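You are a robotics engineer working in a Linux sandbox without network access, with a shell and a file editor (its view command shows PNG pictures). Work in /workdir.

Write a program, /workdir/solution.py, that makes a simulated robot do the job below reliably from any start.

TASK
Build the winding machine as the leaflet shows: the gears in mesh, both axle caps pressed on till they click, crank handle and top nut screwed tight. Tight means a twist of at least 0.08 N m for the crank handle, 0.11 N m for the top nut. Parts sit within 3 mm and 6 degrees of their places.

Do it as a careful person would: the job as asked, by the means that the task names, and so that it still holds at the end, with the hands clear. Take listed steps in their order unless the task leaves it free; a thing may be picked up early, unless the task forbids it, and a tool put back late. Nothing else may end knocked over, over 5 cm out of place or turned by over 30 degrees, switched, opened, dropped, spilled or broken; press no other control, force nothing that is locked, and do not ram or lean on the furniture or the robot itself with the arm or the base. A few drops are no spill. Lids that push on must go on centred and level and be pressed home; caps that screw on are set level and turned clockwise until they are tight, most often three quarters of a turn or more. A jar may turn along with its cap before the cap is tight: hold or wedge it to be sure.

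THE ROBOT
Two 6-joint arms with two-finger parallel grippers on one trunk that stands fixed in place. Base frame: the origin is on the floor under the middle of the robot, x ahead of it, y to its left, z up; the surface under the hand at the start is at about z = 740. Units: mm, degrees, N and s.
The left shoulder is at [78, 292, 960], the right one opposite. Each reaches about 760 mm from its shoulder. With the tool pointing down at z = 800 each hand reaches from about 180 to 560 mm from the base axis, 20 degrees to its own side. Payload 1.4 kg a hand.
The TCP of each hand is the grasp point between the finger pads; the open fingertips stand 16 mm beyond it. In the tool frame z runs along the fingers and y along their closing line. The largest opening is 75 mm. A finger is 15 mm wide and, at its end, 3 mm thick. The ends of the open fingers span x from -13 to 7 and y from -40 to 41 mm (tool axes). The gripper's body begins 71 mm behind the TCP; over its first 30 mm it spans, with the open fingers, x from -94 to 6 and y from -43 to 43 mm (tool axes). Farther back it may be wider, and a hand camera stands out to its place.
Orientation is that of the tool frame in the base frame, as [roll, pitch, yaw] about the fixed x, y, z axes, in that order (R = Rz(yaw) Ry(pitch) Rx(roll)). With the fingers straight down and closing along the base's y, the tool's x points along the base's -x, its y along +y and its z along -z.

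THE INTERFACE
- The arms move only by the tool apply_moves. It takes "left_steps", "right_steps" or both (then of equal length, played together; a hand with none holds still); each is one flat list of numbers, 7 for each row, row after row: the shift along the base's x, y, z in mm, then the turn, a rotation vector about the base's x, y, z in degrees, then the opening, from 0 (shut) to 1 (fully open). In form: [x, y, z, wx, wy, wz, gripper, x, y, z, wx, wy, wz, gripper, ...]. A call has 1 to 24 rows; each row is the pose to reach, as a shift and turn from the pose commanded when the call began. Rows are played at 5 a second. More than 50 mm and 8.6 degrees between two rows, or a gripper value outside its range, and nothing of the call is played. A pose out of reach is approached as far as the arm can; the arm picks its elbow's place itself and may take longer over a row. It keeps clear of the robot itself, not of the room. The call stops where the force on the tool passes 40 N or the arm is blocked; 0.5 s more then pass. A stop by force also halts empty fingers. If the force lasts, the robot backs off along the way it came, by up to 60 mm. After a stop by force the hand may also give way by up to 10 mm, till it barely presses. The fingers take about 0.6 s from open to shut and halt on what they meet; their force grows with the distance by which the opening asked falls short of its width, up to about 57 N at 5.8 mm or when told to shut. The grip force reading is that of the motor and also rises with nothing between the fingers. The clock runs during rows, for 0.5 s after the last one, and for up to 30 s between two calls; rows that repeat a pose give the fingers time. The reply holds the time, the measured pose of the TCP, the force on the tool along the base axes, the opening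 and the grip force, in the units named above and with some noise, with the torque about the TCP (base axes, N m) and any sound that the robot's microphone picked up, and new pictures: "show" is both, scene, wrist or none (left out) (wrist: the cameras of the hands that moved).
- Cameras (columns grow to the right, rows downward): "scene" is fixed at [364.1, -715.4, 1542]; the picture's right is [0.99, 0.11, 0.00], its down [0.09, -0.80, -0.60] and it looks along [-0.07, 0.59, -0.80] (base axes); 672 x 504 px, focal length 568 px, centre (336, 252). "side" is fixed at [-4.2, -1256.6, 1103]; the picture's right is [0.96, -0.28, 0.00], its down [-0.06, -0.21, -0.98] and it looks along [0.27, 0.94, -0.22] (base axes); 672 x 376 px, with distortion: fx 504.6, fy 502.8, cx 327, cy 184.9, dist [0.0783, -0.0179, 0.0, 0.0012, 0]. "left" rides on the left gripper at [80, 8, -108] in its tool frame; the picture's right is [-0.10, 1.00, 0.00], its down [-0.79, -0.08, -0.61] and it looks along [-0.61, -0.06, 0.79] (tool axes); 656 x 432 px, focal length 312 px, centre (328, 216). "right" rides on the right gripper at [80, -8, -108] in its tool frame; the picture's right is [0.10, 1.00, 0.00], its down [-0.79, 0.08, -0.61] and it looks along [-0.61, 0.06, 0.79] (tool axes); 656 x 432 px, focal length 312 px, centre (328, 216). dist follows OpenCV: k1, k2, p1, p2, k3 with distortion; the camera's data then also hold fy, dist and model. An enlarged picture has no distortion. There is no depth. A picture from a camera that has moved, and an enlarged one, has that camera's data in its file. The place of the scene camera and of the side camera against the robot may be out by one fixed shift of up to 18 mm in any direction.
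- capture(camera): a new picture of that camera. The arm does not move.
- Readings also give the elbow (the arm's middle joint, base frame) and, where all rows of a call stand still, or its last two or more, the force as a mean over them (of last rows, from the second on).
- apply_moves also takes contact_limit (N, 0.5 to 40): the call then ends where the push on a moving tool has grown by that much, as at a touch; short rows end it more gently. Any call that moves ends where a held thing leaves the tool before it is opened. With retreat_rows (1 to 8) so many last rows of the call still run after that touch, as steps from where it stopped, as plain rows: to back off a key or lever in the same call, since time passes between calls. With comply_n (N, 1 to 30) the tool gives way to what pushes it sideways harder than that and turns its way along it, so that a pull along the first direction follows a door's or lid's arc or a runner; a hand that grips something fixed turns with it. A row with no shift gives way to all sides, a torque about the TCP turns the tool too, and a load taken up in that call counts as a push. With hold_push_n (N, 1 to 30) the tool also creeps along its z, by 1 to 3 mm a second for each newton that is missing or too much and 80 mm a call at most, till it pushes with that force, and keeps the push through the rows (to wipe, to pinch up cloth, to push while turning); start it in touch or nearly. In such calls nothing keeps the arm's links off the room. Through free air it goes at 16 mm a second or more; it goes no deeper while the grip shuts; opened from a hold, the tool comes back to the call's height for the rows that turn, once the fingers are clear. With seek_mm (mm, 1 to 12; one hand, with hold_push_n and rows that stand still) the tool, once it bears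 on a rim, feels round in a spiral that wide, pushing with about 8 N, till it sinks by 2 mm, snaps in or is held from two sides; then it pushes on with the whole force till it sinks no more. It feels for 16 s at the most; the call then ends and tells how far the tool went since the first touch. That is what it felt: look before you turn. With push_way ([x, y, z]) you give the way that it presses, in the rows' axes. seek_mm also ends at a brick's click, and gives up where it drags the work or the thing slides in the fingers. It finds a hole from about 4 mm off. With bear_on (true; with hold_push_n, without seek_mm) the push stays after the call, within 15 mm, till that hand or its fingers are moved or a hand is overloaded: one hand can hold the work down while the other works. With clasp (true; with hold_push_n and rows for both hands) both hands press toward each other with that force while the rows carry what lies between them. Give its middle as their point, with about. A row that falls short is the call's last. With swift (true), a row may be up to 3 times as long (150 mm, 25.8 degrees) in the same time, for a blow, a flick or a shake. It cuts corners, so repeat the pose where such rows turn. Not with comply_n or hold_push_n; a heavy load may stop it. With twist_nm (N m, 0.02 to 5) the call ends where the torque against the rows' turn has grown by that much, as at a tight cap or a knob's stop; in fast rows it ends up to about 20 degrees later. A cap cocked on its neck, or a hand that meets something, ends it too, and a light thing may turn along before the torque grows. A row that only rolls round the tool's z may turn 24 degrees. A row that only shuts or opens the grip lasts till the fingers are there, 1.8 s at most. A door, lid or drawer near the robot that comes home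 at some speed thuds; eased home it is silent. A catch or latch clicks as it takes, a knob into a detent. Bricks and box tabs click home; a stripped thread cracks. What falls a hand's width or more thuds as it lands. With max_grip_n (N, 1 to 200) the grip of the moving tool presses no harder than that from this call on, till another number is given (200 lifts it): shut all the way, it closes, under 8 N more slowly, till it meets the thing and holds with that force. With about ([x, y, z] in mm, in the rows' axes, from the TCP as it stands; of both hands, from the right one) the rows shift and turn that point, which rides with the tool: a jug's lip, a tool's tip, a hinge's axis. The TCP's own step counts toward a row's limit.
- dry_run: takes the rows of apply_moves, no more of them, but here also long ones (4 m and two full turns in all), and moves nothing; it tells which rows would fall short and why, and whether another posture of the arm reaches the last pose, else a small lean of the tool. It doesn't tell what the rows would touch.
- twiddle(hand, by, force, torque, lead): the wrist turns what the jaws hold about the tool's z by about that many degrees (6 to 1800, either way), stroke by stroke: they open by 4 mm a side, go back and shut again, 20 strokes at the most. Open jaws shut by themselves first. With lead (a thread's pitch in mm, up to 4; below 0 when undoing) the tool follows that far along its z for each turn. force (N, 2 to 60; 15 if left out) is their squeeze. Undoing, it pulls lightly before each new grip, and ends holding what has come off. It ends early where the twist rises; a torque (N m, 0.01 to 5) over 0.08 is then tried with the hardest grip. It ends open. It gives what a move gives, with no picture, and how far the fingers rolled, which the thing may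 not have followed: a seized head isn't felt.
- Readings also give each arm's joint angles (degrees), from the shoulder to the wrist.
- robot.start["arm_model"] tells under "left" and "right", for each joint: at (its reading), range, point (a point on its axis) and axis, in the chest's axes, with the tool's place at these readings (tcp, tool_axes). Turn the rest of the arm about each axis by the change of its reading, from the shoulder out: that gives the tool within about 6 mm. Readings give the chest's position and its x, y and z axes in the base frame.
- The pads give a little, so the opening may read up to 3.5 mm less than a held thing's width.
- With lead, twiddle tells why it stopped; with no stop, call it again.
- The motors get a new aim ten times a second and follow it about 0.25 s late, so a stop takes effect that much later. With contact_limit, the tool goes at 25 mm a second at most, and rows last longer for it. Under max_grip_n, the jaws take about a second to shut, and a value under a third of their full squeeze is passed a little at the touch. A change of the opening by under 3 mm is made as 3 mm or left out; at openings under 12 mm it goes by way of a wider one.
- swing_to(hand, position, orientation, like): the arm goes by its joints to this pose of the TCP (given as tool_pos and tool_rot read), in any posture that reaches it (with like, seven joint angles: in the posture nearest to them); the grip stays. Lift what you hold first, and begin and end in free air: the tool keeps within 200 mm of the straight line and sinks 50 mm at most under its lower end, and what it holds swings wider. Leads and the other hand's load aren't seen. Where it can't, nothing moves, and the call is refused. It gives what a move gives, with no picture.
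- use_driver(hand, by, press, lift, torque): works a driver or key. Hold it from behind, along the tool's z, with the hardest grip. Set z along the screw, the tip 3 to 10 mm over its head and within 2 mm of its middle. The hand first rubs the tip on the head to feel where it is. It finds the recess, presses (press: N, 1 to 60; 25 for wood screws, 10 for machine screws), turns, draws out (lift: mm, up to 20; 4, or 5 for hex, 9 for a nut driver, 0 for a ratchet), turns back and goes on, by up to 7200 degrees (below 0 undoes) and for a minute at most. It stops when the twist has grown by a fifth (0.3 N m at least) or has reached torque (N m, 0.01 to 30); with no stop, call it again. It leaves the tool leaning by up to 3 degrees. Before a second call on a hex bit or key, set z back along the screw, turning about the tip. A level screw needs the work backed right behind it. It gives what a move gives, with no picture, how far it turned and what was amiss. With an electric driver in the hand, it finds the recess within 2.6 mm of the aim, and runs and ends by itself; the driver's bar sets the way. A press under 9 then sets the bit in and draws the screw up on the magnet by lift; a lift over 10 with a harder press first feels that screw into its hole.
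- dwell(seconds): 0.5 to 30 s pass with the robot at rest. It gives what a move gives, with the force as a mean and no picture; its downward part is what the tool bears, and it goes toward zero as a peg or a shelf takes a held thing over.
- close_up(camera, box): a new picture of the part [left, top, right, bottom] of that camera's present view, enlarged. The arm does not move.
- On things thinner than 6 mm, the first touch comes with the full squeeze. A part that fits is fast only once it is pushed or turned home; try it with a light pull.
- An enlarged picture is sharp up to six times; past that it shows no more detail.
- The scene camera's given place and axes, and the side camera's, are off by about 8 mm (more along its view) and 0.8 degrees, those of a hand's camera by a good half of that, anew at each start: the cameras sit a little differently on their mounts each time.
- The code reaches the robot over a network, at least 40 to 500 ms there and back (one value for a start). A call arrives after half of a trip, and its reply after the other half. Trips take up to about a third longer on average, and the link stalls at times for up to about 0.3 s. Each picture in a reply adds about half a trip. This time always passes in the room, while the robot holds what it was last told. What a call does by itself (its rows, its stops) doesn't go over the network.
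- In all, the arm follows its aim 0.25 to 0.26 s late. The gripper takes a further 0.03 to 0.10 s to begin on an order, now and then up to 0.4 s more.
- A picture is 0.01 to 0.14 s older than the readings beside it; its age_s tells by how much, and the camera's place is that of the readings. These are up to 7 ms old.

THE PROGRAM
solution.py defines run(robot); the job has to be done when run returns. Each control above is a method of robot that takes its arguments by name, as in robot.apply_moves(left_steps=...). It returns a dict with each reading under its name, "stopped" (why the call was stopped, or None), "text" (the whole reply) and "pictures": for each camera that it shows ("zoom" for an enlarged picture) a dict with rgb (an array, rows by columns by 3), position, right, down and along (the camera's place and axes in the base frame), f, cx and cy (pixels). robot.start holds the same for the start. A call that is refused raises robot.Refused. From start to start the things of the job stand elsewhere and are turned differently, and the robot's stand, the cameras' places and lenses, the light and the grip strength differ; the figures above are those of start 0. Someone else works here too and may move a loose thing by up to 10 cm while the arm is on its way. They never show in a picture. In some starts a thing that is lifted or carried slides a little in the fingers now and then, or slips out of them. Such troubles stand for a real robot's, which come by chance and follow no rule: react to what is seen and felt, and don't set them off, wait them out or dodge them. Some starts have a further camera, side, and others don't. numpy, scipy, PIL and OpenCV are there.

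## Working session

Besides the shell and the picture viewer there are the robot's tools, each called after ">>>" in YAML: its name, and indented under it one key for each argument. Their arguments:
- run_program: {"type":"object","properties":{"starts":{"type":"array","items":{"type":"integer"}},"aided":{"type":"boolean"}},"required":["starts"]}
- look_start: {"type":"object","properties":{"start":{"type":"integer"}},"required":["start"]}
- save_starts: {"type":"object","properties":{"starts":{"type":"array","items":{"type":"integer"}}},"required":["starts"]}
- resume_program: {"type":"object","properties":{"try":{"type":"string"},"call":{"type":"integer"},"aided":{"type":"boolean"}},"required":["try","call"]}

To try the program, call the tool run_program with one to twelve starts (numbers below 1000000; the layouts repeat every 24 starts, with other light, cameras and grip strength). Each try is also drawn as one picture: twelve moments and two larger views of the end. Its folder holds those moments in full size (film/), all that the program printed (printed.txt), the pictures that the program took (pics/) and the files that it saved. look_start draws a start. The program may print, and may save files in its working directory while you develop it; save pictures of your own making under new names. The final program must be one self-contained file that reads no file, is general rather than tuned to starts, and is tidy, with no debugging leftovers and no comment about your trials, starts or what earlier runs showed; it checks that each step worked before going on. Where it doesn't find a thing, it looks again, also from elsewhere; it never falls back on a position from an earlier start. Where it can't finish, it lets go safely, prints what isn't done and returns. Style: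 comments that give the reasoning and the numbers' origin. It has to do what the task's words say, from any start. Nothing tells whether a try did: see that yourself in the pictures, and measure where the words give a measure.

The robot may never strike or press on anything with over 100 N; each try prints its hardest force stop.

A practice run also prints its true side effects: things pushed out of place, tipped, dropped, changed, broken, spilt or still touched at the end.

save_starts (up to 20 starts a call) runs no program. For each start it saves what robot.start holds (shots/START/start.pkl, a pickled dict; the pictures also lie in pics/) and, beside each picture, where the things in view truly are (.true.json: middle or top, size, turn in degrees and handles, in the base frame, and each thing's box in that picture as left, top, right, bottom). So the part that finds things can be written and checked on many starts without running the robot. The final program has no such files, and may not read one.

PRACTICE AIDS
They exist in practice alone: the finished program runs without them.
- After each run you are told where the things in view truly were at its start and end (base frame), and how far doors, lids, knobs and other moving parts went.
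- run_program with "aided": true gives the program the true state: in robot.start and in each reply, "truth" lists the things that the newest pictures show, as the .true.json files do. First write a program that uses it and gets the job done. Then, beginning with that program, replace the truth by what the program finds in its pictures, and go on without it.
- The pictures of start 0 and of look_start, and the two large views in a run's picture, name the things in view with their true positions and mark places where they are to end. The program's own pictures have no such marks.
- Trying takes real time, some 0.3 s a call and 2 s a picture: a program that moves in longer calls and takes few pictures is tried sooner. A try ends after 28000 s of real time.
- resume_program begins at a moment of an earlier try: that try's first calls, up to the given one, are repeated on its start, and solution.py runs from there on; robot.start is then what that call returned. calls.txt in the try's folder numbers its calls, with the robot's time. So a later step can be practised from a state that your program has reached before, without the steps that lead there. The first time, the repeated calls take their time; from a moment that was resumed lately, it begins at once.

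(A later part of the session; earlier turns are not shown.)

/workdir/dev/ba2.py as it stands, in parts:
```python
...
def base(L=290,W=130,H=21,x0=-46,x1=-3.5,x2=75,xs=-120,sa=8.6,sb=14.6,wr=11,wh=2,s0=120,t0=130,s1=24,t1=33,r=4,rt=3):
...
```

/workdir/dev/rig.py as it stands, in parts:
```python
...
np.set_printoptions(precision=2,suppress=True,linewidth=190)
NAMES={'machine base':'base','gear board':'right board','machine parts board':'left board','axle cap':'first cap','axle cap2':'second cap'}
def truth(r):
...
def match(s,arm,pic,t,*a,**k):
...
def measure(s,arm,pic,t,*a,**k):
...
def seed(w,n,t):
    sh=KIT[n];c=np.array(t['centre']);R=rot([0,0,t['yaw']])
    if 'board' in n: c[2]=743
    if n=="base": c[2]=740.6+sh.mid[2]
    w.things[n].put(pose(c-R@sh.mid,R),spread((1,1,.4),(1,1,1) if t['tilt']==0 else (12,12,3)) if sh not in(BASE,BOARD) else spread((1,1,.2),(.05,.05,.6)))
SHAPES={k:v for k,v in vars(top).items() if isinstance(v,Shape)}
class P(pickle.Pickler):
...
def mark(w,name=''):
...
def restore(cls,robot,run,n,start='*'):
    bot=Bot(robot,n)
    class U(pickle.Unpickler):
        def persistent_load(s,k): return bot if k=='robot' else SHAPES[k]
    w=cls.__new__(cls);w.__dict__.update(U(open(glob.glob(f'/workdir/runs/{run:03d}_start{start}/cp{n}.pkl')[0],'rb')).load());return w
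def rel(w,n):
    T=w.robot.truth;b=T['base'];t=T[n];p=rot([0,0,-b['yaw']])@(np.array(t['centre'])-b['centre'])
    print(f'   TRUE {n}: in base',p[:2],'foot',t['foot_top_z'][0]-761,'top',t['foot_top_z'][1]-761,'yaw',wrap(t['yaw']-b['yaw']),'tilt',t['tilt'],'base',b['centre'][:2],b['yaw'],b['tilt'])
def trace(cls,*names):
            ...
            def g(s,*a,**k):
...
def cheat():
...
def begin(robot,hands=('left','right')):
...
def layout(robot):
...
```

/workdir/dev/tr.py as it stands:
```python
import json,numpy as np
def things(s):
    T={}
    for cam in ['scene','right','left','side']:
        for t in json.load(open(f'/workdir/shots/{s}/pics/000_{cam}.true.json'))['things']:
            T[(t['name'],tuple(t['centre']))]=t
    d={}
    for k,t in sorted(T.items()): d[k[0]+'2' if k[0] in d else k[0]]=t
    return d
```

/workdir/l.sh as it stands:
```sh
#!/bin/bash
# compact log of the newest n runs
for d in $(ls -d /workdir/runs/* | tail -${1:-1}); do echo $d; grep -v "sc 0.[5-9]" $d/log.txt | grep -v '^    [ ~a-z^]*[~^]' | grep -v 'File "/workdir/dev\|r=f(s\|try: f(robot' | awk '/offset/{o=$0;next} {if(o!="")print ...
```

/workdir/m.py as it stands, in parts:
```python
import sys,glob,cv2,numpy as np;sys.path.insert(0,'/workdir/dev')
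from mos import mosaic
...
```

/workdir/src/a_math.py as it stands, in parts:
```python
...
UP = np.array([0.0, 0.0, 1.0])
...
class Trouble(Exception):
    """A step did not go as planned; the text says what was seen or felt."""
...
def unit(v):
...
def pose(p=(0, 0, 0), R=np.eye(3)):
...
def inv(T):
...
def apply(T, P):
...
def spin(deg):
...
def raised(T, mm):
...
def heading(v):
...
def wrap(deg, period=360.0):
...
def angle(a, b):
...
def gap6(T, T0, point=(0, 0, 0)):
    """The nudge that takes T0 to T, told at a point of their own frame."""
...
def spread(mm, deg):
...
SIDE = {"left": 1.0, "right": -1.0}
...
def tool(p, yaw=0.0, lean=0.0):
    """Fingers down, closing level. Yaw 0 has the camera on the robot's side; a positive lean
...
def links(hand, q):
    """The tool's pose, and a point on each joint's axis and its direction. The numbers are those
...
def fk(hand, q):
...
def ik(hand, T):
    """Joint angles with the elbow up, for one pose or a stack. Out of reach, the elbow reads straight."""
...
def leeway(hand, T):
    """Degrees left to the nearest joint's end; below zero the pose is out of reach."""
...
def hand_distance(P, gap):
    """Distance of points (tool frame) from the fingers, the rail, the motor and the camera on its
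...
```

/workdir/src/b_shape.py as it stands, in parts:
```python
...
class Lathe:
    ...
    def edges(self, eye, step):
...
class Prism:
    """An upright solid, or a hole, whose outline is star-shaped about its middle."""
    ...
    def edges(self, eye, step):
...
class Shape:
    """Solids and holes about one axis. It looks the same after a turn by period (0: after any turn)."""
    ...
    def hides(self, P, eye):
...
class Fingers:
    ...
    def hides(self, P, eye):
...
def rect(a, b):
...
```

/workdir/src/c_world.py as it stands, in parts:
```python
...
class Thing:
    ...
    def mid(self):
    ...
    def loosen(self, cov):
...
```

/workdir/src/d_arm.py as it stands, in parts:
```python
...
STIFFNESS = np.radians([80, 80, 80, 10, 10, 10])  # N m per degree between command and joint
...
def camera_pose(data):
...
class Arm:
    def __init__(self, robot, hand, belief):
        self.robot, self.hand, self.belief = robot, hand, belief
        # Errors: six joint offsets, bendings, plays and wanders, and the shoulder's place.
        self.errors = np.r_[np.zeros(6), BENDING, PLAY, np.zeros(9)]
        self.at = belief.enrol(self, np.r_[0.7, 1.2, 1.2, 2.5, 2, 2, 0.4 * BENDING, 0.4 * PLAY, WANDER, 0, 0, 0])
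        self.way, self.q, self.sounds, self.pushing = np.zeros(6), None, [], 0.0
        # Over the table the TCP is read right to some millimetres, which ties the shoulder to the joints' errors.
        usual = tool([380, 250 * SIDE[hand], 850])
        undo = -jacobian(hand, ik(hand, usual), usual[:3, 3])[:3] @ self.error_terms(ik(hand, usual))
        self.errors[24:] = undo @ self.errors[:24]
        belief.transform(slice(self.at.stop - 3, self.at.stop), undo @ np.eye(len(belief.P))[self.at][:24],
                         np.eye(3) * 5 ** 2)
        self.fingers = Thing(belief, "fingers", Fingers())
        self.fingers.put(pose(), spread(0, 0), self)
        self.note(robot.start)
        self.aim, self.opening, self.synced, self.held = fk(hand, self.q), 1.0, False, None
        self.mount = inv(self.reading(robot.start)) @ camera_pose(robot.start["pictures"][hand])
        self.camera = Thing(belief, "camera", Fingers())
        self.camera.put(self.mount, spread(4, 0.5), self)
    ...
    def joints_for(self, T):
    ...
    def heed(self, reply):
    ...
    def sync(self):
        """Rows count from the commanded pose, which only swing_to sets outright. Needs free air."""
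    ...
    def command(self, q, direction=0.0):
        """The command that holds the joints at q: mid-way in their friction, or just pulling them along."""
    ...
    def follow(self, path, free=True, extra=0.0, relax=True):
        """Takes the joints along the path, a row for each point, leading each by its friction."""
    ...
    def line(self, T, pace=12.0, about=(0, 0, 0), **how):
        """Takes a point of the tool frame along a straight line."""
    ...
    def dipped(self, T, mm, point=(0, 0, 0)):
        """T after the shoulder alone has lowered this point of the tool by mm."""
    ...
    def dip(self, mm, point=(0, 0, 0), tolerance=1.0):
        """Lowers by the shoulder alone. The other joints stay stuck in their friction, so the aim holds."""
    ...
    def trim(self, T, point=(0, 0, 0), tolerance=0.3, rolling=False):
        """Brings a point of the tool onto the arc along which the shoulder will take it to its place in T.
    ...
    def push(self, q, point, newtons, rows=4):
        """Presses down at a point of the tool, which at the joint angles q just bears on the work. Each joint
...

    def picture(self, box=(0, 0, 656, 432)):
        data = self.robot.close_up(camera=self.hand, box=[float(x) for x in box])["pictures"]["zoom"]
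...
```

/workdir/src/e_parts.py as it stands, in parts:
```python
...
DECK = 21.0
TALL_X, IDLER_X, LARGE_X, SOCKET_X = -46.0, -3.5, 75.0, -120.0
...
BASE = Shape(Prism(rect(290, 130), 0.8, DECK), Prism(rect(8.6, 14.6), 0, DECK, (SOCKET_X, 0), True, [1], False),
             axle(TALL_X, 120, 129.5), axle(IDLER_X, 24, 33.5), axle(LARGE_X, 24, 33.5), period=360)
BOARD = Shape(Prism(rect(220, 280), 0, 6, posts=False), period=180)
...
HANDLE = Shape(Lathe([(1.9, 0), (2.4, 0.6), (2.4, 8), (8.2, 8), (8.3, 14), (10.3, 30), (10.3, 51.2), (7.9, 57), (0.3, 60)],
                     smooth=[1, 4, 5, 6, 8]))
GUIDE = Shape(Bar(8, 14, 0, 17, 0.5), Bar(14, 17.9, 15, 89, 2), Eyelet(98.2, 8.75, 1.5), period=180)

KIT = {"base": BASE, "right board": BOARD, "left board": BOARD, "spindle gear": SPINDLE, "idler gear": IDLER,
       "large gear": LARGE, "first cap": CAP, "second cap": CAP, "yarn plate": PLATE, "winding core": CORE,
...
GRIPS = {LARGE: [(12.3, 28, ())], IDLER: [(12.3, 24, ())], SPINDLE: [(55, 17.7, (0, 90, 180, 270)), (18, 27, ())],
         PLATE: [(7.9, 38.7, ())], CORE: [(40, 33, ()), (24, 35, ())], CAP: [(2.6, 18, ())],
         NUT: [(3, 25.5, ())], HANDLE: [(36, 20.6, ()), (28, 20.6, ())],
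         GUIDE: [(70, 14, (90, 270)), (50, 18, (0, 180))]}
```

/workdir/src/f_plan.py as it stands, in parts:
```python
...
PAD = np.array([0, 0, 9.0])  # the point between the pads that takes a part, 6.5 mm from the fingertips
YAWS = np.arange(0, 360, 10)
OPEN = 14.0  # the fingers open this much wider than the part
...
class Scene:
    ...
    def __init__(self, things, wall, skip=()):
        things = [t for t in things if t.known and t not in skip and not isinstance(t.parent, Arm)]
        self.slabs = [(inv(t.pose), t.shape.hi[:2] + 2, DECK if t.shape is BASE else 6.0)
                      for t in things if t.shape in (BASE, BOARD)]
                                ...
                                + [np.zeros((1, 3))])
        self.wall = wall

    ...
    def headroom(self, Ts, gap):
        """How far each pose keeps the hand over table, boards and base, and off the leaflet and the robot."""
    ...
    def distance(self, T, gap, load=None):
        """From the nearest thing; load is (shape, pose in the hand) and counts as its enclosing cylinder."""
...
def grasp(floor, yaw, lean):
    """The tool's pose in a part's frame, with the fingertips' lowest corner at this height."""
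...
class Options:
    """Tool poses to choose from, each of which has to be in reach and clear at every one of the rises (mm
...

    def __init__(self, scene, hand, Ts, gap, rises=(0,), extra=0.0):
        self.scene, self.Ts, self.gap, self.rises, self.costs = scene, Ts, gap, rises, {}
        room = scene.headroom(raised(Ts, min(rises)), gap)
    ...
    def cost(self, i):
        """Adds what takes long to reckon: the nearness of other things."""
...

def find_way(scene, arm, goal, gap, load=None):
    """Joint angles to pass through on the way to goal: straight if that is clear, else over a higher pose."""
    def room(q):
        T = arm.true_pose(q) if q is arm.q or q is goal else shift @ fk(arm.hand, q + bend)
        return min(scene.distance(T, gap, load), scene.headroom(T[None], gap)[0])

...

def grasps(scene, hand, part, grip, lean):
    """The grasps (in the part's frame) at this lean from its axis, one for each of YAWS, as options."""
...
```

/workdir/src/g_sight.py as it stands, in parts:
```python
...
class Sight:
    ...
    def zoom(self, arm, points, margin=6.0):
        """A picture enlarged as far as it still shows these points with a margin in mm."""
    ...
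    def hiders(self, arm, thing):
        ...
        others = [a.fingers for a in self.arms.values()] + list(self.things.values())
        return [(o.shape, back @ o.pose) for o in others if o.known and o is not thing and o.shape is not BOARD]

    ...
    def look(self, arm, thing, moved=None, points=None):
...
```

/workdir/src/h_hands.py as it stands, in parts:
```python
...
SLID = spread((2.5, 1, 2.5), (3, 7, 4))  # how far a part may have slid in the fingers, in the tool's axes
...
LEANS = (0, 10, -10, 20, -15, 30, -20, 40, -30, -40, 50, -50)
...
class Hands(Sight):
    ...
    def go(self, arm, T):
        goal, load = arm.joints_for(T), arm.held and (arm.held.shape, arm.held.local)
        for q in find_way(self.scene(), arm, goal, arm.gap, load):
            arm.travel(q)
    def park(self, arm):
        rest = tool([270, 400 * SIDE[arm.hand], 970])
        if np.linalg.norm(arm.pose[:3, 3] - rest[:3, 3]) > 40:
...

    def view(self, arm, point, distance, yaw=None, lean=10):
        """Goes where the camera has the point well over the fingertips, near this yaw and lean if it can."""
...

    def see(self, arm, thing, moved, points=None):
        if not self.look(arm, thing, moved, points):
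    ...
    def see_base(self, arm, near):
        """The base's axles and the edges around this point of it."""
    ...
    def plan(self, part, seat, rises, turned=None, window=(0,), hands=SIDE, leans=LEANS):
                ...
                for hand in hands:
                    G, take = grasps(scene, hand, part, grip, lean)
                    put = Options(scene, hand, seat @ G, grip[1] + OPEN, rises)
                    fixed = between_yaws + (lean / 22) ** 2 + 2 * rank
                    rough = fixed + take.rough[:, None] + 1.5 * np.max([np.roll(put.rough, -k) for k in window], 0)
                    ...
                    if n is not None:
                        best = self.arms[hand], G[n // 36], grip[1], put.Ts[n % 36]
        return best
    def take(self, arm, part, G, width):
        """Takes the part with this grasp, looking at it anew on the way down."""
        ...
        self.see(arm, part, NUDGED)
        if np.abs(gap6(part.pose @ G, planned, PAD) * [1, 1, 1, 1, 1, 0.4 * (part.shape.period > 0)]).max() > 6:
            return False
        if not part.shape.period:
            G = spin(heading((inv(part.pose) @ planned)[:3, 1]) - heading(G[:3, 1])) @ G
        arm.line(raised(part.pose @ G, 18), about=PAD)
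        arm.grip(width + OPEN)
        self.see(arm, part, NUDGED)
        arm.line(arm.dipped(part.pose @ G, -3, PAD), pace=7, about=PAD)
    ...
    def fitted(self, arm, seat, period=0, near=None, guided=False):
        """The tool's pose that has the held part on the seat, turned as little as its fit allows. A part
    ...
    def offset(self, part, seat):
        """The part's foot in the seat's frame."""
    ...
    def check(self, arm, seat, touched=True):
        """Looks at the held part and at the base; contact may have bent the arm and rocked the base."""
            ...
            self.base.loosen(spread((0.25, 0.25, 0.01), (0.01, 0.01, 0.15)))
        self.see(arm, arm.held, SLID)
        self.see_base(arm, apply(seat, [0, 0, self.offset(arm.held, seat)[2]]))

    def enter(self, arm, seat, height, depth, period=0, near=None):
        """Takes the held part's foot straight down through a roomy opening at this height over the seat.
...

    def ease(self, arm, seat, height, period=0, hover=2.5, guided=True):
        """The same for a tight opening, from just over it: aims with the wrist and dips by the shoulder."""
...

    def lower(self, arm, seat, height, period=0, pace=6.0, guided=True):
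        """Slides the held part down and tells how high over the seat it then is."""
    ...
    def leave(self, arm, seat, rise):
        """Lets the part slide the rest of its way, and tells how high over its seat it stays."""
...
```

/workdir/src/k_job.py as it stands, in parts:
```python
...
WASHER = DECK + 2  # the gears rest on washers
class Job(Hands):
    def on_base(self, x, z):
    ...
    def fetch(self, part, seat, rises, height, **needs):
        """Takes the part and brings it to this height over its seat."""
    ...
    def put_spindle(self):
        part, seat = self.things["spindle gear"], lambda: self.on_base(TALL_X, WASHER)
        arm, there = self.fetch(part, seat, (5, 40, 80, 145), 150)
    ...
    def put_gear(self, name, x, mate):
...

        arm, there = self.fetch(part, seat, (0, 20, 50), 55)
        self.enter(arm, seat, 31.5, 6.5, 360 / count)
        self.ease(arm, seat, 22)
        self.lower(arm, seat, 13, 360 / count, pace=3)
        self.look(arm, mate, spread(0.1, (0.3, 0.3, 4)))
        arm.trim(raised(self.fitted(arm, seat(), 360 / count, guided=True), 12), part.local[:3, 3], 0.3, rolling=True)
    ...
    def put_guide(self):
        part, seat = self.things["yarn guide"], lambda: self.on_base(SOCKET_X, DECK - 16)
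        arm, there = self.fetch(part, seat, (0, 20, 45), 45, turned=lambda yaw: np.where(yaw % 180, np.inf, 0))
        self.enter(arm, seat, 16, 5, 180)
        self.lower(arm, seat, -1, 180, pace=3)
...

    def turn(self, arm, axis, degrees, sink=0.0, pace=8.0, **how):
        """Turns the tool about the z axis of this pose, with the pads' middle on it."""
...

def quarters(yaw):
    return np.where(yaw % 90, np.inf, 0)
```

```bash
cd /workdir; ./l.sh 1 150 | grep -v "^right\|^chest"
```

```text
/workdir/runs/029_start5
   lag [-0.08  0.32 -0.26 -0.46  0.32  0.02] F [-3.7, 2.9, -1.4] T [0.07, -0.03, 0.07]
grip 12 13.5 25.5
   lag [-0.1  -0.26  0.51 -0.64 -0.06 -0.49] F [-4.8, 3.0, 0.6] T [-0.07, -0.05, 0.15]
   TRUE top nut: in base [-46.27  -0.64] foot 120.0 top 137.0 yaw -153.0 tilt 0 base [357.0, 107.0] -7.0 0
grip 18 14.8 25.5
   lag [-0.1  -0.18  0.43 -0.31 -0.18 -0.97] F [-5.0, 2.4, -0.3] T [0.0, 0.0, 0.21]
   TRUE top nut: in base [-46.27  -0.64] foot 120.0 top 137.0 yaw -153.0 tilt 0 base [357.0, 107.0] -7.0 0
grip 25 23.9 25.2
   lag [ 0.11 -0.29  0.45 -0.43  0.43 -1.02] F [-3.9, 3.3, 0.0] T [0.09, -0.04, 0.23]
   TRUE top nut: in base [-46.27  -0.64] foot 120.0 top 137.0 yaw -161.0 tilt 0 base [357.0, 107.0] -7.0 0
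grip 35 29.6 25.2
   lag [-0.17 -0.11  0.43 -0.11 -0.08 -1.19] F [-3.8, 1.5, -0.6] T [0.0, 0.02, 0.25]
   TRUE top nut: in base [-46.27  -0.64] foot 120.0 top 137.0 yaw -161.0 tilt 0 base [357.0, 107.0] -7.0 0
grip 45 49.4 24.8
   lag [ 0.04  0.3  -0.03  0.2   0.08 -2.37] F [4.0, -2.9, 0.3] T [0.06, 0.01, 0.48]
   TRUE top nut: in base [-46.27  -0.64] foot 120.0 top 137.0 yaw -161.0 tilt 0 base [357.0, 107.0] -7.0 0
grip 60 49.6 24.8
   lag [ 0.05 -0.06  0.46 -0.13 -0.38 -2.55] F [3.7, -3.9, 0.8] T [-0.04, 0.01, 0.45]
   TRUE top nut: in base [-46.53   0.53] foot 120.0 top 137.0 yaw -161.0 tilt 0 base [357.0, 107.0] -8.0 0
```

```bash
cd /workdir; cat > t.py <<'E'
import sys;sys.path.insert(0,'dev')
from rig import *
from tr import things
ims=[]
for s in range(20):
    T=things(s);b=T['machine parts board'];g=T['yarn guide']
    print(s,(rot([0,0,-b['yaw']])@(np.array(g['centre'])-b['centre']))[:2].round(),wrap(g['yaw']-b['yaw']),b['yaw'],T['gear board']['yaw'],end=' | ')
for s in (0,1,2,3,4,5,6,7,8,9,10,11):
    T=things(s);b=T['gear board'];p=pickle.load(open(f'shots/{s}/start.pkl','rb'))['pictures']['scene']
    u,v=np.meshgrid(np.arange(-140,140.),np.arange(170,-170.,-1))
    P=np.stack([u,v,0*u],-1)@rot([0,0,b['yaw']]).T+[*b['centre'][:2],752]
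    C=apply(inv(camera_pose(p)),P);uv=(C[...,:2]/C[...,2:]*p['f']+[p['cx'],p['cy']]).astype('float32')
    ims.append(cv2.remap(p['rgb'][:,:,::-1].copy(),uv[...,0],uv[...,1],cv2.INTER_CUBIC))
cv2.imwrite('v/m.jpg',np.vstack([np.hstack(ims[:6]),np.hstack(ims[6:])]))
E
python3 t.py
```

```text
0 [-60.  59.] 90.0 -86.0 -100.0 | 1 [-59.  60.] 90.0 -94.0 -92.0 | 2 [-59.  60.] 90.0 -81.0 -93.0 | 3 [-60.  60.] 90.0 -92.0 -91.0 | 4 [-60.  59.] 90.0 -81.0 -90.0 | 5 [-60.  60.] 90.0 -89.0 -94.0 | 6 [-60.  60.] 90.0 -90.0 -89.0 | 7 [-60.  60.] 90.0 -90.0 -91.0 | 8 [-60.  60.] 90.0 -80.0 -89.0 | 9 [-60.  60.] 90.0 -92.0 -89.0 | 10 [-61.  60.] 90.0 -92.0 -90.0 | 11 [-60.  60.] 90.0 -109.0 -89.0 | 12 [-60.  59.] 90.0 -108.0 -88.0 | 13 [-60.  60.] 90.0 -92.0 -94.0 | 14 [-60.  60.] 90.0 -99.0 -90.0 | 15 [-61.  60.] 90.0 -97.0 -91.0 | 16 [-60.  61.] 90.0 -90.0 -83.0 | 17 [-59.  60.] 90.0 -85.0 -89.0 | 18 [-60.  60.] 90.0 -82.0 -90.0 | 19 [-60.  60.] 90.0 -86.0 -88.0 | 
```

View /workdir/v/m.jpg

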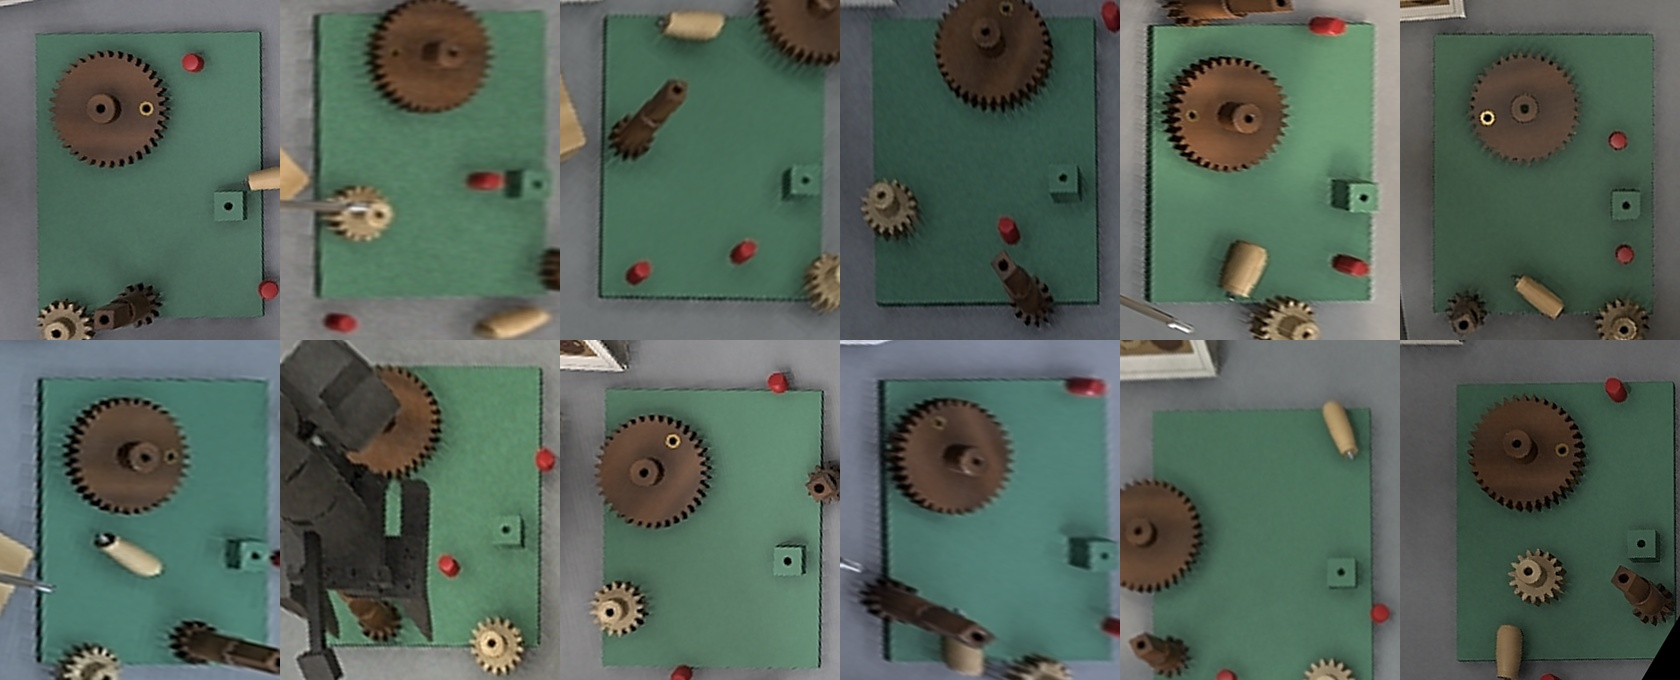

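```bash
cd /workdir; python3 - <<'E'
import re
s=open('src/e_parts.py').read()
s=re.sub(r'BOARD = .*\n','''RIGHT_BOARD = Shape(Prism(rect(220, 280), 0, 6, posts=False), Prism(rect(27, 27), 6, 18, (80, -30), rims=[1]), period=360)
LEFT_BOARD = Shape(Prism(rect(220, 280), 0, 6, posts=False), Prism(rect(30, 30), 6, 21, (-60, 60), rims=[1]), period=360)
SLABS = {BASE: DECK, RIGHT_BOARD: 6.0, LEFT_BOARD: 6.0}  # what parts may rest on, and how thick it is
''',s).replace('"right board": BOARD, "left board": BOARD','"right board": RIGHT_BOARD, "left board": LEFT_BOARD')
open('src/e_parts.py','w').write(s)

s=open('src/f_plan.py').read()
a=s.index('        self.slabs =');b=s.index('        self.wall = wall')
s=s[:a]+'''        self.slabs = [(inv(t.pose), t.shape.hi[:2] + 2, SLABS[t.shape]) for t in things if t.shape in SLABS]
        skins = [(t, t.shape.skin()) for t in things]
        self.points = np.vstack([apply(t.pose, P[P[:, 2] > SLABS.get(t.shape, -2) + 1]) for t, P in skins]
                                + [np.zeros((1, 3))])
'''+s[b:]
s=s.replace('''def __init__(self, scene, hand, Ts, gap, rises=(0,), extra=0.0):
        self.scene, self.Ts, self.gap, self.rises, self.costs = scene, Ts, gap, rises, {}''','''def __init__(self, scene, hand, Ts, gap, rises=(0,), extra=0.0):
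        self.scene, self.Ts, self.gap, self.rises, self.costs = scene, Ts, gap, rises, {}''')
s=s.replace('''def find_way(scene, arm, goal, gap, load=None):''','''def skeleton(hand, q):
    """Points along the middle of the forearm, wrist and hand."""
    T, points, _ = links(hand, q)
    return np.vstack([np.linspace(points[2], points[3], 6), points[4],
                      apply(T, [(-44, 0, -135), (-70, 0, -70), (-15, 0, -70), (0, 0, 0), (80, 0, -115)])])


def apart(hand, q, other):
    """How far this arm keeps from the other one, taking each to be 100 mm thick."""
    return np.linalg.norm(skeleton(hand, q)[:, None] - skeleton(other.hand, other.q), axis=2).min() - 100


def find_way(scene, arm, other, goal, gap, load=None):''')
s=s.replace("scene.headroom(T[None], gap)[0])","scene.headroom(T[None], gap)[0], apart(arm.hand, q, other))")
a=s.index('def grasps(')
s=s[:a]+'''@functools.cache
def grasps(shape, grip, lean):
    """The grasps (in the part's frame) at this lean from its axis, one for each of YAWS, and which of them
    meet the part with the pads alone."""
    floor, width, flats = grip
    G = np.array([grasp(floor, yaw, lean) for yaw in YAWS])
    skin = apply(inv(G[flats[0] // 10 if flats else 0]), shape.skin())
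    fits = hand_distance(skin, width + OPEN).min() > 1.2 and hand_distance(skin, width).min() > -1.1
    return G, fits & np.isin(YAWS, flats or YAWS)


def grasp_options(scene, hand, shape, T, grip, lean, rises):
    G, fits = grasps(shape, grip, lean)
    # Fingers that close along a slope reach the part one before the other, and one of them is low.
    slope = np.degrees(np.arcsin(np.clip(np.abs((T @ G)[:, 2, 1]), 0, 1)))
    return Options(scene, hand, T @ G, grip[1] + OPEN, rises, np.where(fits, (slope / 15) ** 2, np.inf))
'''
open('src/f_plan.py','w').write(s)
s=open('src/a_math.py').read()
open('src/a_math.py','w').write('import functools\n\n'+s)

s=open('src/g_sight.py').read()
s=s.replace('''        return [(o.shape, back @ o.pose) for o in others if o.known and o is not thing and o.shape is not BOARD]''',
'''        # Only the yarn guide stands in something; else a board that is known a little too high would hide edges.
        others = [o for o in others if SLABS.get(o.shape) != 6 or thing.shape is GUIDE]
        return [(o.shape, back @ o.pose) for o in others if o.known and o is not thing]''')
open('src/g_sight.py','w').write(s)

s=open('src/d_arm.py').read()
s=s.replace('''    def picture(self''','''    def press(self, newtons, **seek):
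        """Has the robot's own control press straight down, which leaves the commanded pose unknown."""
        self.synced = False
        self.heed(self.robot.apply_moves(**{self.hand + "_steps": ([0.0] * 6 + [self.opening]) * (4 if seek else 14)},
                                         hold_push_n=newtons, push_way=[0, 0, -1], **seek))
        self.aim = fk(self.hand, self.command(self.q))

    def twist(self, poses):
        """Follows poses that turn evenly about one axis and tells the torque (N m) that holds the turn back
        at its end: each joint's share of the work, so sideways forces drop out."""
        path = [self.joints_for(T) for T in poses]
        self.follow(path, free=False, relax=False)
        rate = (path[-1] - path[-2]) / np.linalg.norm(gap6(poses[-1], poses[-2])[3:])
        return STIFFNESS * (path[-1] - self.q) @ rate

    def picture(self''')
open('src/d_arm.py','w').write(s)

s=open('src/h_hands.py').read()
s=s.replace('''        goal, load = arm.joints_for(T), arm.held and (arm.held.shape, arm.held.local)
        for q in find_way(self.scene(), arm, goal, arm.gap, load):''','''        if not arm.synced:
            arm.sync()
        goal, load = arm.joints_for(T), arm.held and (arm.held.shape, arm.held.local)
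        for q in find_way(self.scene(), arm, self.other(arm), goal, arm.gap, load):''')
s=s.replace('''        rest = tool([270''','''        arm.watching = None
        rest = tool([270''')
a=s.index('    def view(');b=s.index('    def see(')
s=s[:a]+'''    def view(self, arm, point, distance, yaw=None, lean=10, past=(), across=None):
        """Goes where the camera has the point well over the fingertips, near this yaw and lean if it can.
        It looks past these things, and across this direction."""
        yaws, leans = (a.ravel() for a in np.meshgrid(YAWS[::2], np.arange(-10, 81, 15)))
        Ts = np.array([tool([0, 0, 0], *angles) for angles in zip(yaws, leans)])
        C = Ts @ arm.mount
        rays = 0.96 * C[:, :3, 2] - 0.28 * C[:, :3, 1]
        Ts[:, :3, 3] = point - C[:, :3, 3] - rays * distance
        yaw = heading(arm.pose[:3, 1]) - 90 if yaw is None else yaw
        scene = self.scene()
        extra = (wrap(yaws - yaw) / 25) ** 2 + ((leans - lean) / 12) ** 2 + np.maximum(40 - scene.headroom(Ts, 75), 0)
        extra += [0 if apart(arm.hand, q, self.other(arm)) > 35 else np.inf for q in ik(arm.hand, Ts)]
        for thing in past:
            back = inv(thing.pose)
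            extra += 30 * thing.shape.hides(apply(back, point - rays * distance), apply(back, point))
        if across is not None:
            extra += 30 * (rays @ unit(across)) ** 4
        best = Options(scene, arm.hand, Ts, 75, (-15, 10), extra).best()[1]
        if best is not None:
            self.go(arm, Ts[best])
        return best is not None

    def watch(self, arm, point, target):
        """Has the other hand's camera join in each check, from another side: one camera tells depth poorly."""
        other = self.other(arm)
        past = [arm.fingers] + [t for t in self.things.values() if t.known and t not in (arm.held, target)]
        if self.view(other, point, 300, -70 * SIDE[other.hand], 25, past, point - arm.camera.pose[:3, 3]):
            other.watching = target

'''+s[b:]
s=s.replace('''                    G, take = grasps(scene, hand, part, grip, lean)
                    put = Options(scene, hand, seat @ G, grip[1] + OPEN, rises)
''','''                    take = grasp_options(scene, hand, part.shape, part.pose, grip, lean, (0, 15, 35))
                    put = grasp_options(scene, hand, part.shape, seat, grip, lean, rises)
''').replace("best = self.arms[hand], G[n // 36], grip[1]","best = self.arms[hand], inv(part.pose) @ take.Ts[n // 36], grip[1]")
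s=s.replace('''        if np.abs(gap6(part.pose @ G, planned, PAD) * [1, 1, 1, 1, 1, 0.4 * (part.shape.period > 0)]).max() > 6:
            return False
        if not part.shape.period:
            G = spin(heading((inv(part.pose) @ planned)[:3, 1]) - heading(G[:3, 1])) @ G
''','''        if not part.shape.period:
            G = spin(heading((inv(part.pose) @ planned)[:3, 1]) - heading(G[:3, 1])) @ G
        if np.abs(gap6(part.pose @ G, planned, PAD) * [1, 1, 1, 1, 1, 0.4]).max() > 6:
            return False
''')
s=s.replace('''        self.see(arm, arm.held, SLID)
        self.see_base(arm, apply(seat, [0, 0, self.offset(arm.held, seat)[2]]))
''','''        part, other = arm.held, self.other(arm)
        self.see(arm, part, SLID)
        if other.watching:
            # That camera has not moved, so its pictures hold the base still and show what the work does.
            other.watching.loosen(spread(0.05, (0.2, 0.2, 1.5 * touched)))
            pic = self.zoom(other, np.vstack([apply(t.pose, t.shape.corners) for t in (part, other.watching)]))
            for thing in (self.base, other.watching, part):
                self.measure(other, pic, thing)
        self.look(arm, other.watching) if other.watching else self.see_base(
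            arm, apply(seat, [0, 0, self.offset(part, seat)[2]]))
''')
a=s.index('    def ease(');b=s.index('    def lower(')
s=s[:a]+'''    def ease(self, arm, seat, height, period=0, hover=2.5, guided=True, seek=True):
        """The same for a tight opening, from just over it: aims with the wrist and dips by the shoulder.
        If that fails twice and the work stands firm, the robot feels for the opening."""
        part = arm.held
        for attempt in range(5):
            over = self.offset(part, seat())[2] - height
            if over < -1.6:
                return
            if attempt == 2 and seek:
                arm.press(8, seek_mm=3)
            else:
                if attempt or not 0.7 < over < hover + 2:
                    goal = raised(self.fitted(arm, seat(), period, guided=guided), height)
                    arm.line(arm.dipped(goal, -hover, part.local[:3, 3]), 2.5, part.local[:3, 3], free=not attempt)
                    self.check(arm, seat(), guided or attempt > 0)
                goal = raised(self.fitted(arm, seat(), period, guided=guided), height)
                arm.trim(goal, part.local[:3, 3], 0.22, rolling=period > 0)
                arm.dip(self.offset(part, seat())[2] - height + 3.5, part.local[:3, 3])
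            self.check(arm, seat())
        if self.offset(part, seat())[2] > height - 1.6:
            raise Trouble(f"the {part.name} does not go on")

'''+s[b:]
open('src/h_hands.py','w').write(s)
s=open('src/d_arm.py').read()
s=s.replace("self.way, self.q, self.sounds, self.pushing = np.zeros(6), None, [], 0.0","self.way, self.q, self.sounds, self.pushing, self.watching = np.zeros(6), None, [], 0.0, None")
open('src/d_arm.py','w').write(s)

s=open('src/k_job.py').read()
s=s.replace("DECK - 16)","DECK - 15)").replace("self.enter(arm, seat, 16, 5, 180)","self.enter(arm, seat, 15, 5, 180)")
a=s.index('    def turn(');b=s.index('def quarters')
s=s[:a]+'''    def hover(self, arm, seat, height):
        arm.line(raised(self.fitted(arm, seat()), height), about=PAD)
        self.check(arm, seat(), False)

    def put_cap(self, name, x):
        part, seat = self.things[name], lambda: self.on_base(x, DECK + 25)
        arm, _ = self.fetch(part, seat, (0, 15, 35), 35)
        self.hover(arm, seat, 18)
        self.ease(arm, seat, 8.5, guided=False)
        arm.dip(self.offset(part, seat())[2] + 1, part.local[:3, 3])
        arm.grip(0)
        q, arm.sounds = arm.q, []
        for newtons in (10, 18, 25, 32):
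            if not arm.sounds:
                arm.push(q, part.local[:3, 3], newtons)
                print('push', newtons, arm.reply[arm.hand + '_force'], arm.sounds)
        arm.push(arm.q, part.local[:3, 3], 0)
        return self.leave(arm, seat, 35)

    def start_thread(self, arm, seat, height, seek):
        """Sets the held part on its thread and turns it until a light pull no longer lifts it."""
        part = arm.held
        for _ in range(4):
            self.hover(arm, seat, height + 9)
            goal = raised(self.fitted(arm, seat()), height)
            arm.line(arm.dipped(goal, -3, part.local[:3, 3]), 3, part.local[:3, 3])
            self.check(arm, seat(), False)
            arm.trim(raised(self.fitted(arm, seat()), height), part.local[:3, 3], 0.22)
            arm.dip(self.offset(part, seat())[2] - height + 4, part.local[:3, 3])
            self.check(arm, seat())
            start, held = raised(self.fitted(arm, seat()), self.offset(part, seat())[2] - 3), inv(seat()) @ arm.pose
            arm.twist(swept(seat(), inv(seat()) @ start, 0, -50))
            low = arm.pose[2, 3]
            arm.line(raised(arm.pose, 7), 3, free=False)
            print('rose', arm.pose[2, 3] - low)
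            if arm.pose[2, 3] - low < 3.5:
                arm.line(raised(arm.pose, low - arm.pose[2, 3]), 3, free=False)
                self.check(arm, seat())
                return self.leave(arm, seat, 35)
            arm.line(raised(arm.pose, 10), free=False)
            arm.follow([arm.joints_for(T) for T in swept(seat(), inv(seat()) @ arm.pose, 0, 50)])
        raise Trouble(f"the {part.name} does not take its thread")

    def stroke(self, part):
        """Arm, first grasp and length of the best clockwise stroke that has room."""
        scene, grip, best = self.scene(part), GRIPS[part.shape][0], (0, None)
        for lean in (0, 15, -15, 25, 35, -30):
            for hand in SIDE:
                options = grasp_options(scene, hand, part.shape, part.pose, grip, lean, (-6, 5, 35))
                costs = np.array([options.cost(i) for i in range(36)]) if np.isfinite(options.rough).sum() > 4 else []
                for i, n in ((i, n) for i in range(len(costs)) for n in range(4, 17)):
                    worth = n * (1 - abs(lean) / 70) / (1 + costs[np.arange(i - n, i + 1)].max() / 12)
                    if worth > best[0]:
                        best = worth, (self.arms[hand], inv(part.pose) @ options.Ts[i], 10 * n)
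        if best[1] is None:
            raise Trouble(f"no hand has room to turn the {part.name}")
        return best[1]

    def screw(self, part):
        """Runs the part down with a light grip, which slips once it is home, and tightens it with a firm one."""
        width, turned, free, firm = GRIPS[part.shape][0][1], 0, [], 0
        part.local = pose(part.local[:3, 3])
        arm, G, span = self.stroke(part)
        print('stroke', arm.hand, span, angle(G[:3, 2], -UP))
        self.park(self.other(arm))
        arm.grip(width + OPEN + 6)
        self.go(arm, raised(part.pose @ G, 35))
        self.see_base(arm, part.mid)
        arm.line(raised(part.pose @ G, 12), about=PAD)
        self.see(arm, part, spread((2, 2, 1), 0.2))
        arm.line(part.pose @ G, 5, PAD)
        while firm < 2:
            if turned > 11 * 360:
                raise Trouble(f"the {part.name} does not get tight")
            part.loosen(spread((0.6, 0.6, 0.3) if part.shape is HANDLE else (0.1, 0.1, 0.3), 0))
            self.see(arm, part, spread((2, 2, 1), 0.2))
            axis, light = pose(part.pose[:3, 3], self.base.pose[:3, :3]), span - 25 * (turned > 4.5 * 360)
            if not firm:
                arm.grip(0, 16)
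                torque = arm.twist(swept(axis, G, 0, -light))
            if light == span:
                free.append(torque)
            else:
                arm.grip(0, 45)
                torque = arm.twist(swept(axis, G, -light, -span))
                firm = firm + 1 if torque > np.median(free) + 0.18 else 0
            print('turned', turned, f'torque {torque:.2f}', firm, part.local[:3, 3], apply(inv(axis) @ arm.pose, PAD))
            arm.grip(width + OPEN)
            turned += span
            part.local = raised(part.local, -span / 360 * (not firm))
            arm.follow([arm.joints_for(T) for T in swept(axis, G, -span, -light if firm else 0)])
        arm.line(raised(arm.pose, 35), 8, PAD)

    def put_nut(self):
        part, seat = self.things["top nut"], lambda: self.on_base(TALL_X, DECK + 118)
        arm, _ = self.fetch(part, seat, (5, 20, 40), 40, window=(0, -2, -5))
        self.start_thread(arm, seat, 10.5, True)
        self.screw(part)

    def put_handle(self):
        part, gear = self.things["crank handle"], self.things["large gear"]

        def seat():
            return pose(apply(gear.pose, [40, 0, 2]), self.base.pose[:3, :3])

        arm, _ = self.fetch(part, seat, (4, 20, 40), 40, window=(0, -2, -5), leans=LEANS + (-45, 55, 60, 65, -55))
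        self.watch(arm, apply(seat(), [0, 0, 20]), gear)
        self.start_thread(arm, seat, 8, False)
        self.park(self.other(arm))
        self.screw(part)


def swept(axis, G, start, end):
    """The grasp G turned about the z axis of this pose, in steps of about 8 degrees with a soft start and end."""
    shares = np.cumsum([0.4] + [1] * int(abs(end - start) / 8) + [0.4])
    return [axis @ spin(start + (end - start) * share / shares[-1]) @ G for share in shares]


'''+s[b:]
open('src/k_job.py','w').write(s)
s=open('dev/rig.py').read()
s=s.replace("if 'board' in n: c[2]=743","if 'board' in n: c[2]=740+sh.mid[2]").replace("sh not in(BASE,BOARD)","sh not in SLABS")
s=s.replace("w=cls.__new__(cls);","SHAPES['BOARD']=RIGHT_BOARD;w=cls.__new__(cls);").replace(".load());return w",".load())\n    for a in w.arms.values(): a.__dict__.setdefault('watching',None)\n    w.things['left board'].shape=LEFT_BOARD;return w")
open('dev/rig.py','w').write(s)
E
cat > t.py <<'E'
import sys;sys.path.insert(0,'dev')
from rig import *
class R: start={};Refused=Exception
w=restore(Job,R,24,61,7);part=w.things['crank handle'];gear=w.things['large gear'];print(part.pose,gear.pose)
part.local = part.local @ spin(heading(part.pose[2, :3]))
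sc=w.scene(part)
for lean in (-45,-50,-55,55,60,65,90,-90):
  for grip in GRIPS[HANDLE]:
    t=grasp_options(sc,'right',HANDLE,part.pose,grip,lean,(0,15,35));i=np.argmax(-t.Ts[:,2,2]);T=t.Ts[i]
    p=grasp_options(sc,'right',HANDLE,gear.pose@pose([40,0,2]),grip,lean,(4,20,40))
    print(lean,grip,grasps(HANDLE,grip,lean)[1].sum(),i,T[:3,2],'room',sc.headroom(T[None],35),leeway('right',T),sc.distance(T,35),t.cost(i),''.join('x' if np.isfinite(p.cost(k)) else '.' for k in range(36)))
E
python3 t.py
```

```text
[[  -0.03   -0.35   -0.94  416.94]
 [   0.01   -0.94    0.35 -302.82]
 [  -1.     -0.      0.03  751.  ]
 [   0.      0.      0.      1.  ]] [[  -0.19   -0.98   -0.    424.41]
 [   0.98   -0.19    0.   -183.77]
 [  -0.     -0.      1.    763.43]
 [   0.      0.      0.      1.  ]]
-45 (36, 20.6, ()) 36 0 [ 0.64 -0.24 -0.73] room [5.05] 19.430813814057217 34.643800190202214 0.3793772424749572 ..xxxx..........xxxxx...............
-45 (28, 20.6, ()) 36 0 [ 0.64 -0.24 -0.73] room [4.79] 20.981738866906454 33.77506900188728 0.22603709083049423 ..xxxx..........xxxxx...............
-50 (36, 20.6, ()) 36 0 [ 0.58 -0.21 -0.79] room [5.19] 23.614123865009873 34.443907420617094 0.08927656411349699 ..xxxx..........xxxxx...............
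-50 (28, 20.6, ()) 36 0 [ 0.58 -0.21 -0.79] room [4.93] 25.212091246973415 33.654196928716495 0.06566870704889544 ..xxxx..........xxxxx...............
-55 (36, 20.6, ()) 36 0 [ 0.51 -0.19 -0.84] room [5.38] 28.124000527158586 34.26215449371256 0.06962099915312298 ..xxxx..........xxxx................
-55 (28, 20.6, ()) 36 0 [ 0.51 -0.19 -0.84] room [5.13] 29.77436737044411 33.55747487190985 0.0655133712058387 ..xxxx..............................
55 (36, 20.6, ()) 36 18 [ 0.51 -0.19 -0.84] room [5.93] -29.126490590329865 34.75797368336134 inf x...................xxxxxxxxxxxxxxxx
55 (28, 20.6, ()) 36 18 [ 0.51 -0.19 -0.84] room [5.68] -30.40980752630361 33.55747487190987 inf x...................xxxxxxxxxxxxxxxx
60 (36, 20.6, ()) 36 18 [ 0.44 -0.16 -0.88] room [6.11] -29.59358899139366 34.37565103271389 inf x....................xxxxxxxxxxxxxxx
60 (28, 20.6, ()) 36 18 [ 0.44 -0.16 -0.88] room [5.85] -30.78390415467163 33.485638944722105 inf x....................xxxxxxxxxxxxxxx
65 (36, 20.6, ()) 36 18 [ 0.37 -0.14 -0.92] room [6.33] -30.325213883587566 34.06994998550764 inf x....................xxxxxxxxxxxxxxx
65 (28, 20.6, ()) 36 18 [ 0.37 -0.14 -0.92] room [6.07] -31.4228881958621 33.43923586193486 inf x....................xxxxxxxxxxxxxxx
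90 (36, 20.6, ()) 36 18 [-0.03  0.01 -1.  ] room [7.74] -36.36552725143403 33.08560523844763 inf ....................................
90 (28, 20.6, ()) 36 18 [-0.03  0.01 -1.  ] room [7.49] -37.05517420629178 32.86062657816019 inf ....................................
-90 (36, 20.6, ()) 36 0 [-0.03  0.01 -1.  ] room [7.78] 52.364491680022326 32.86062657816016 0.04738798960839426 ....................................
-90 (28, 20.6, ()) 36 0 [-0.03  0.01 -1.  ] room [7.52] 51.36676485259747 32.86062657816016 0.04539555554858406 ....................................
```

```bash
cd /workdir; python3 - <<'E'
s=open('src/k_job.py').read()
s=s.replace("window=(0, -2, -5)","window=(0, -2, -4)").replace("0, -50))","0, -40))").replace("arm.pose, 0, 50)","arm.pose, 0, 40)")
s=s.replace("(-45, 55, 60, 65, -55)","(-45, 55, 60, 65)")
s=s.replace('''        arm, there = self.fetch(part, seat, (0, 20, 50), 55)
''','''        def awkward(yaw):
            """The crank's insert should end up well away from the spindle and within a hand's easy reach."""
            turn = np.radians(yaw)[..., None]
            P = apply(seat(), 40 * (np.cos(turn) * [1, 0, 0] + np.sin(turn) * [0, 1, 0]))
            stack = np.linalg.norm(P - self.on_base(TALL_X, WASHER)[:3, 3], axis=-1)
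            reach = np.hypot(P[..., 0] - 60, np.abs(P[..., 1]) - 300)
            return sum((np.maximum(excess, 0) / 15) ** 2 for excess in (145 - stack, reach - 440, 320 - P[..., 0]))

        arm, there = self.fetch(part, seat, (0, 20, 50), 55, turned=awkward if part.shape is LARGE else None)
''')
open('src/k_job.py','w').write(s)
E
cat >> dev/rig.py <<'E'
def seed_handle(w):
    arm=w.arms['right'];part=w.things['crank handle'];t=w.robot.truth['crank handle'];w.park(w.arms['left'])
    w.view(arm,np.array(t['centre']),170,0);pic=w.zoom(arm,np.array(t['centre'])+np.array([[-30,-30,0],[30,30,0],[30,-30,0],[-30,30,0]]))
    best=[]
    for d in range(0,360,30):
        R=rot([0,0,d])@rot([0,t['tilt'],0]);part.put(pose(t['centre']-R@HANDLE.mid,R),spread(2,(8,8,12)));best.append((w.match(arm,pic,part)[0],part.local))
    part.local=max(best,key=lambda b:b[0])[1];w.measure(arm,pic,part)
E
cat > solution.py <<'E'
import sys;sys.path.insert(0,'/workdir/dev')
from rig import *
trace(Job,'take','enter','ease','lower','leave','clasp','offset');trace(Arm,'dip')
cheat()
@guarded
def run(robot):
    k=layout(robot);w=begin(robot)
    def gear(n,x):
        w.things['spindle gear'].known=True;w.put_gear(n,x,'spindle gear');rel(w,n);mark(w)
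    def cap(n,x): w.put_cap(n,x);rel(w,n);mark(w)
    if k==2:
        w.put_nut();rel(w,'top nut');mark(w)
    if k==11:
        w.put_guide();rel(w,'yarn guide');mark(w);gear('idler gear',IDLER_X);cap('first cap',IDLER_X);cap('second cap',LARGE_X)
    if k in (7,3):
        gear('large gear',LARGE_X);cap('first cap',LARGE_X);seed_handle(w);mark(w);w.put_handle();rel(w,'crank handle');mark(w)
E
sed -i "s/^        self.look(arm, mate, spread(0.1, (0.3, 0.3, 4)))/        mate.parent and self.look(arm, mate, spread(0.1, (0.3, 0.3, 4)))/" src/k_job.py
```

```text
(no output)
```

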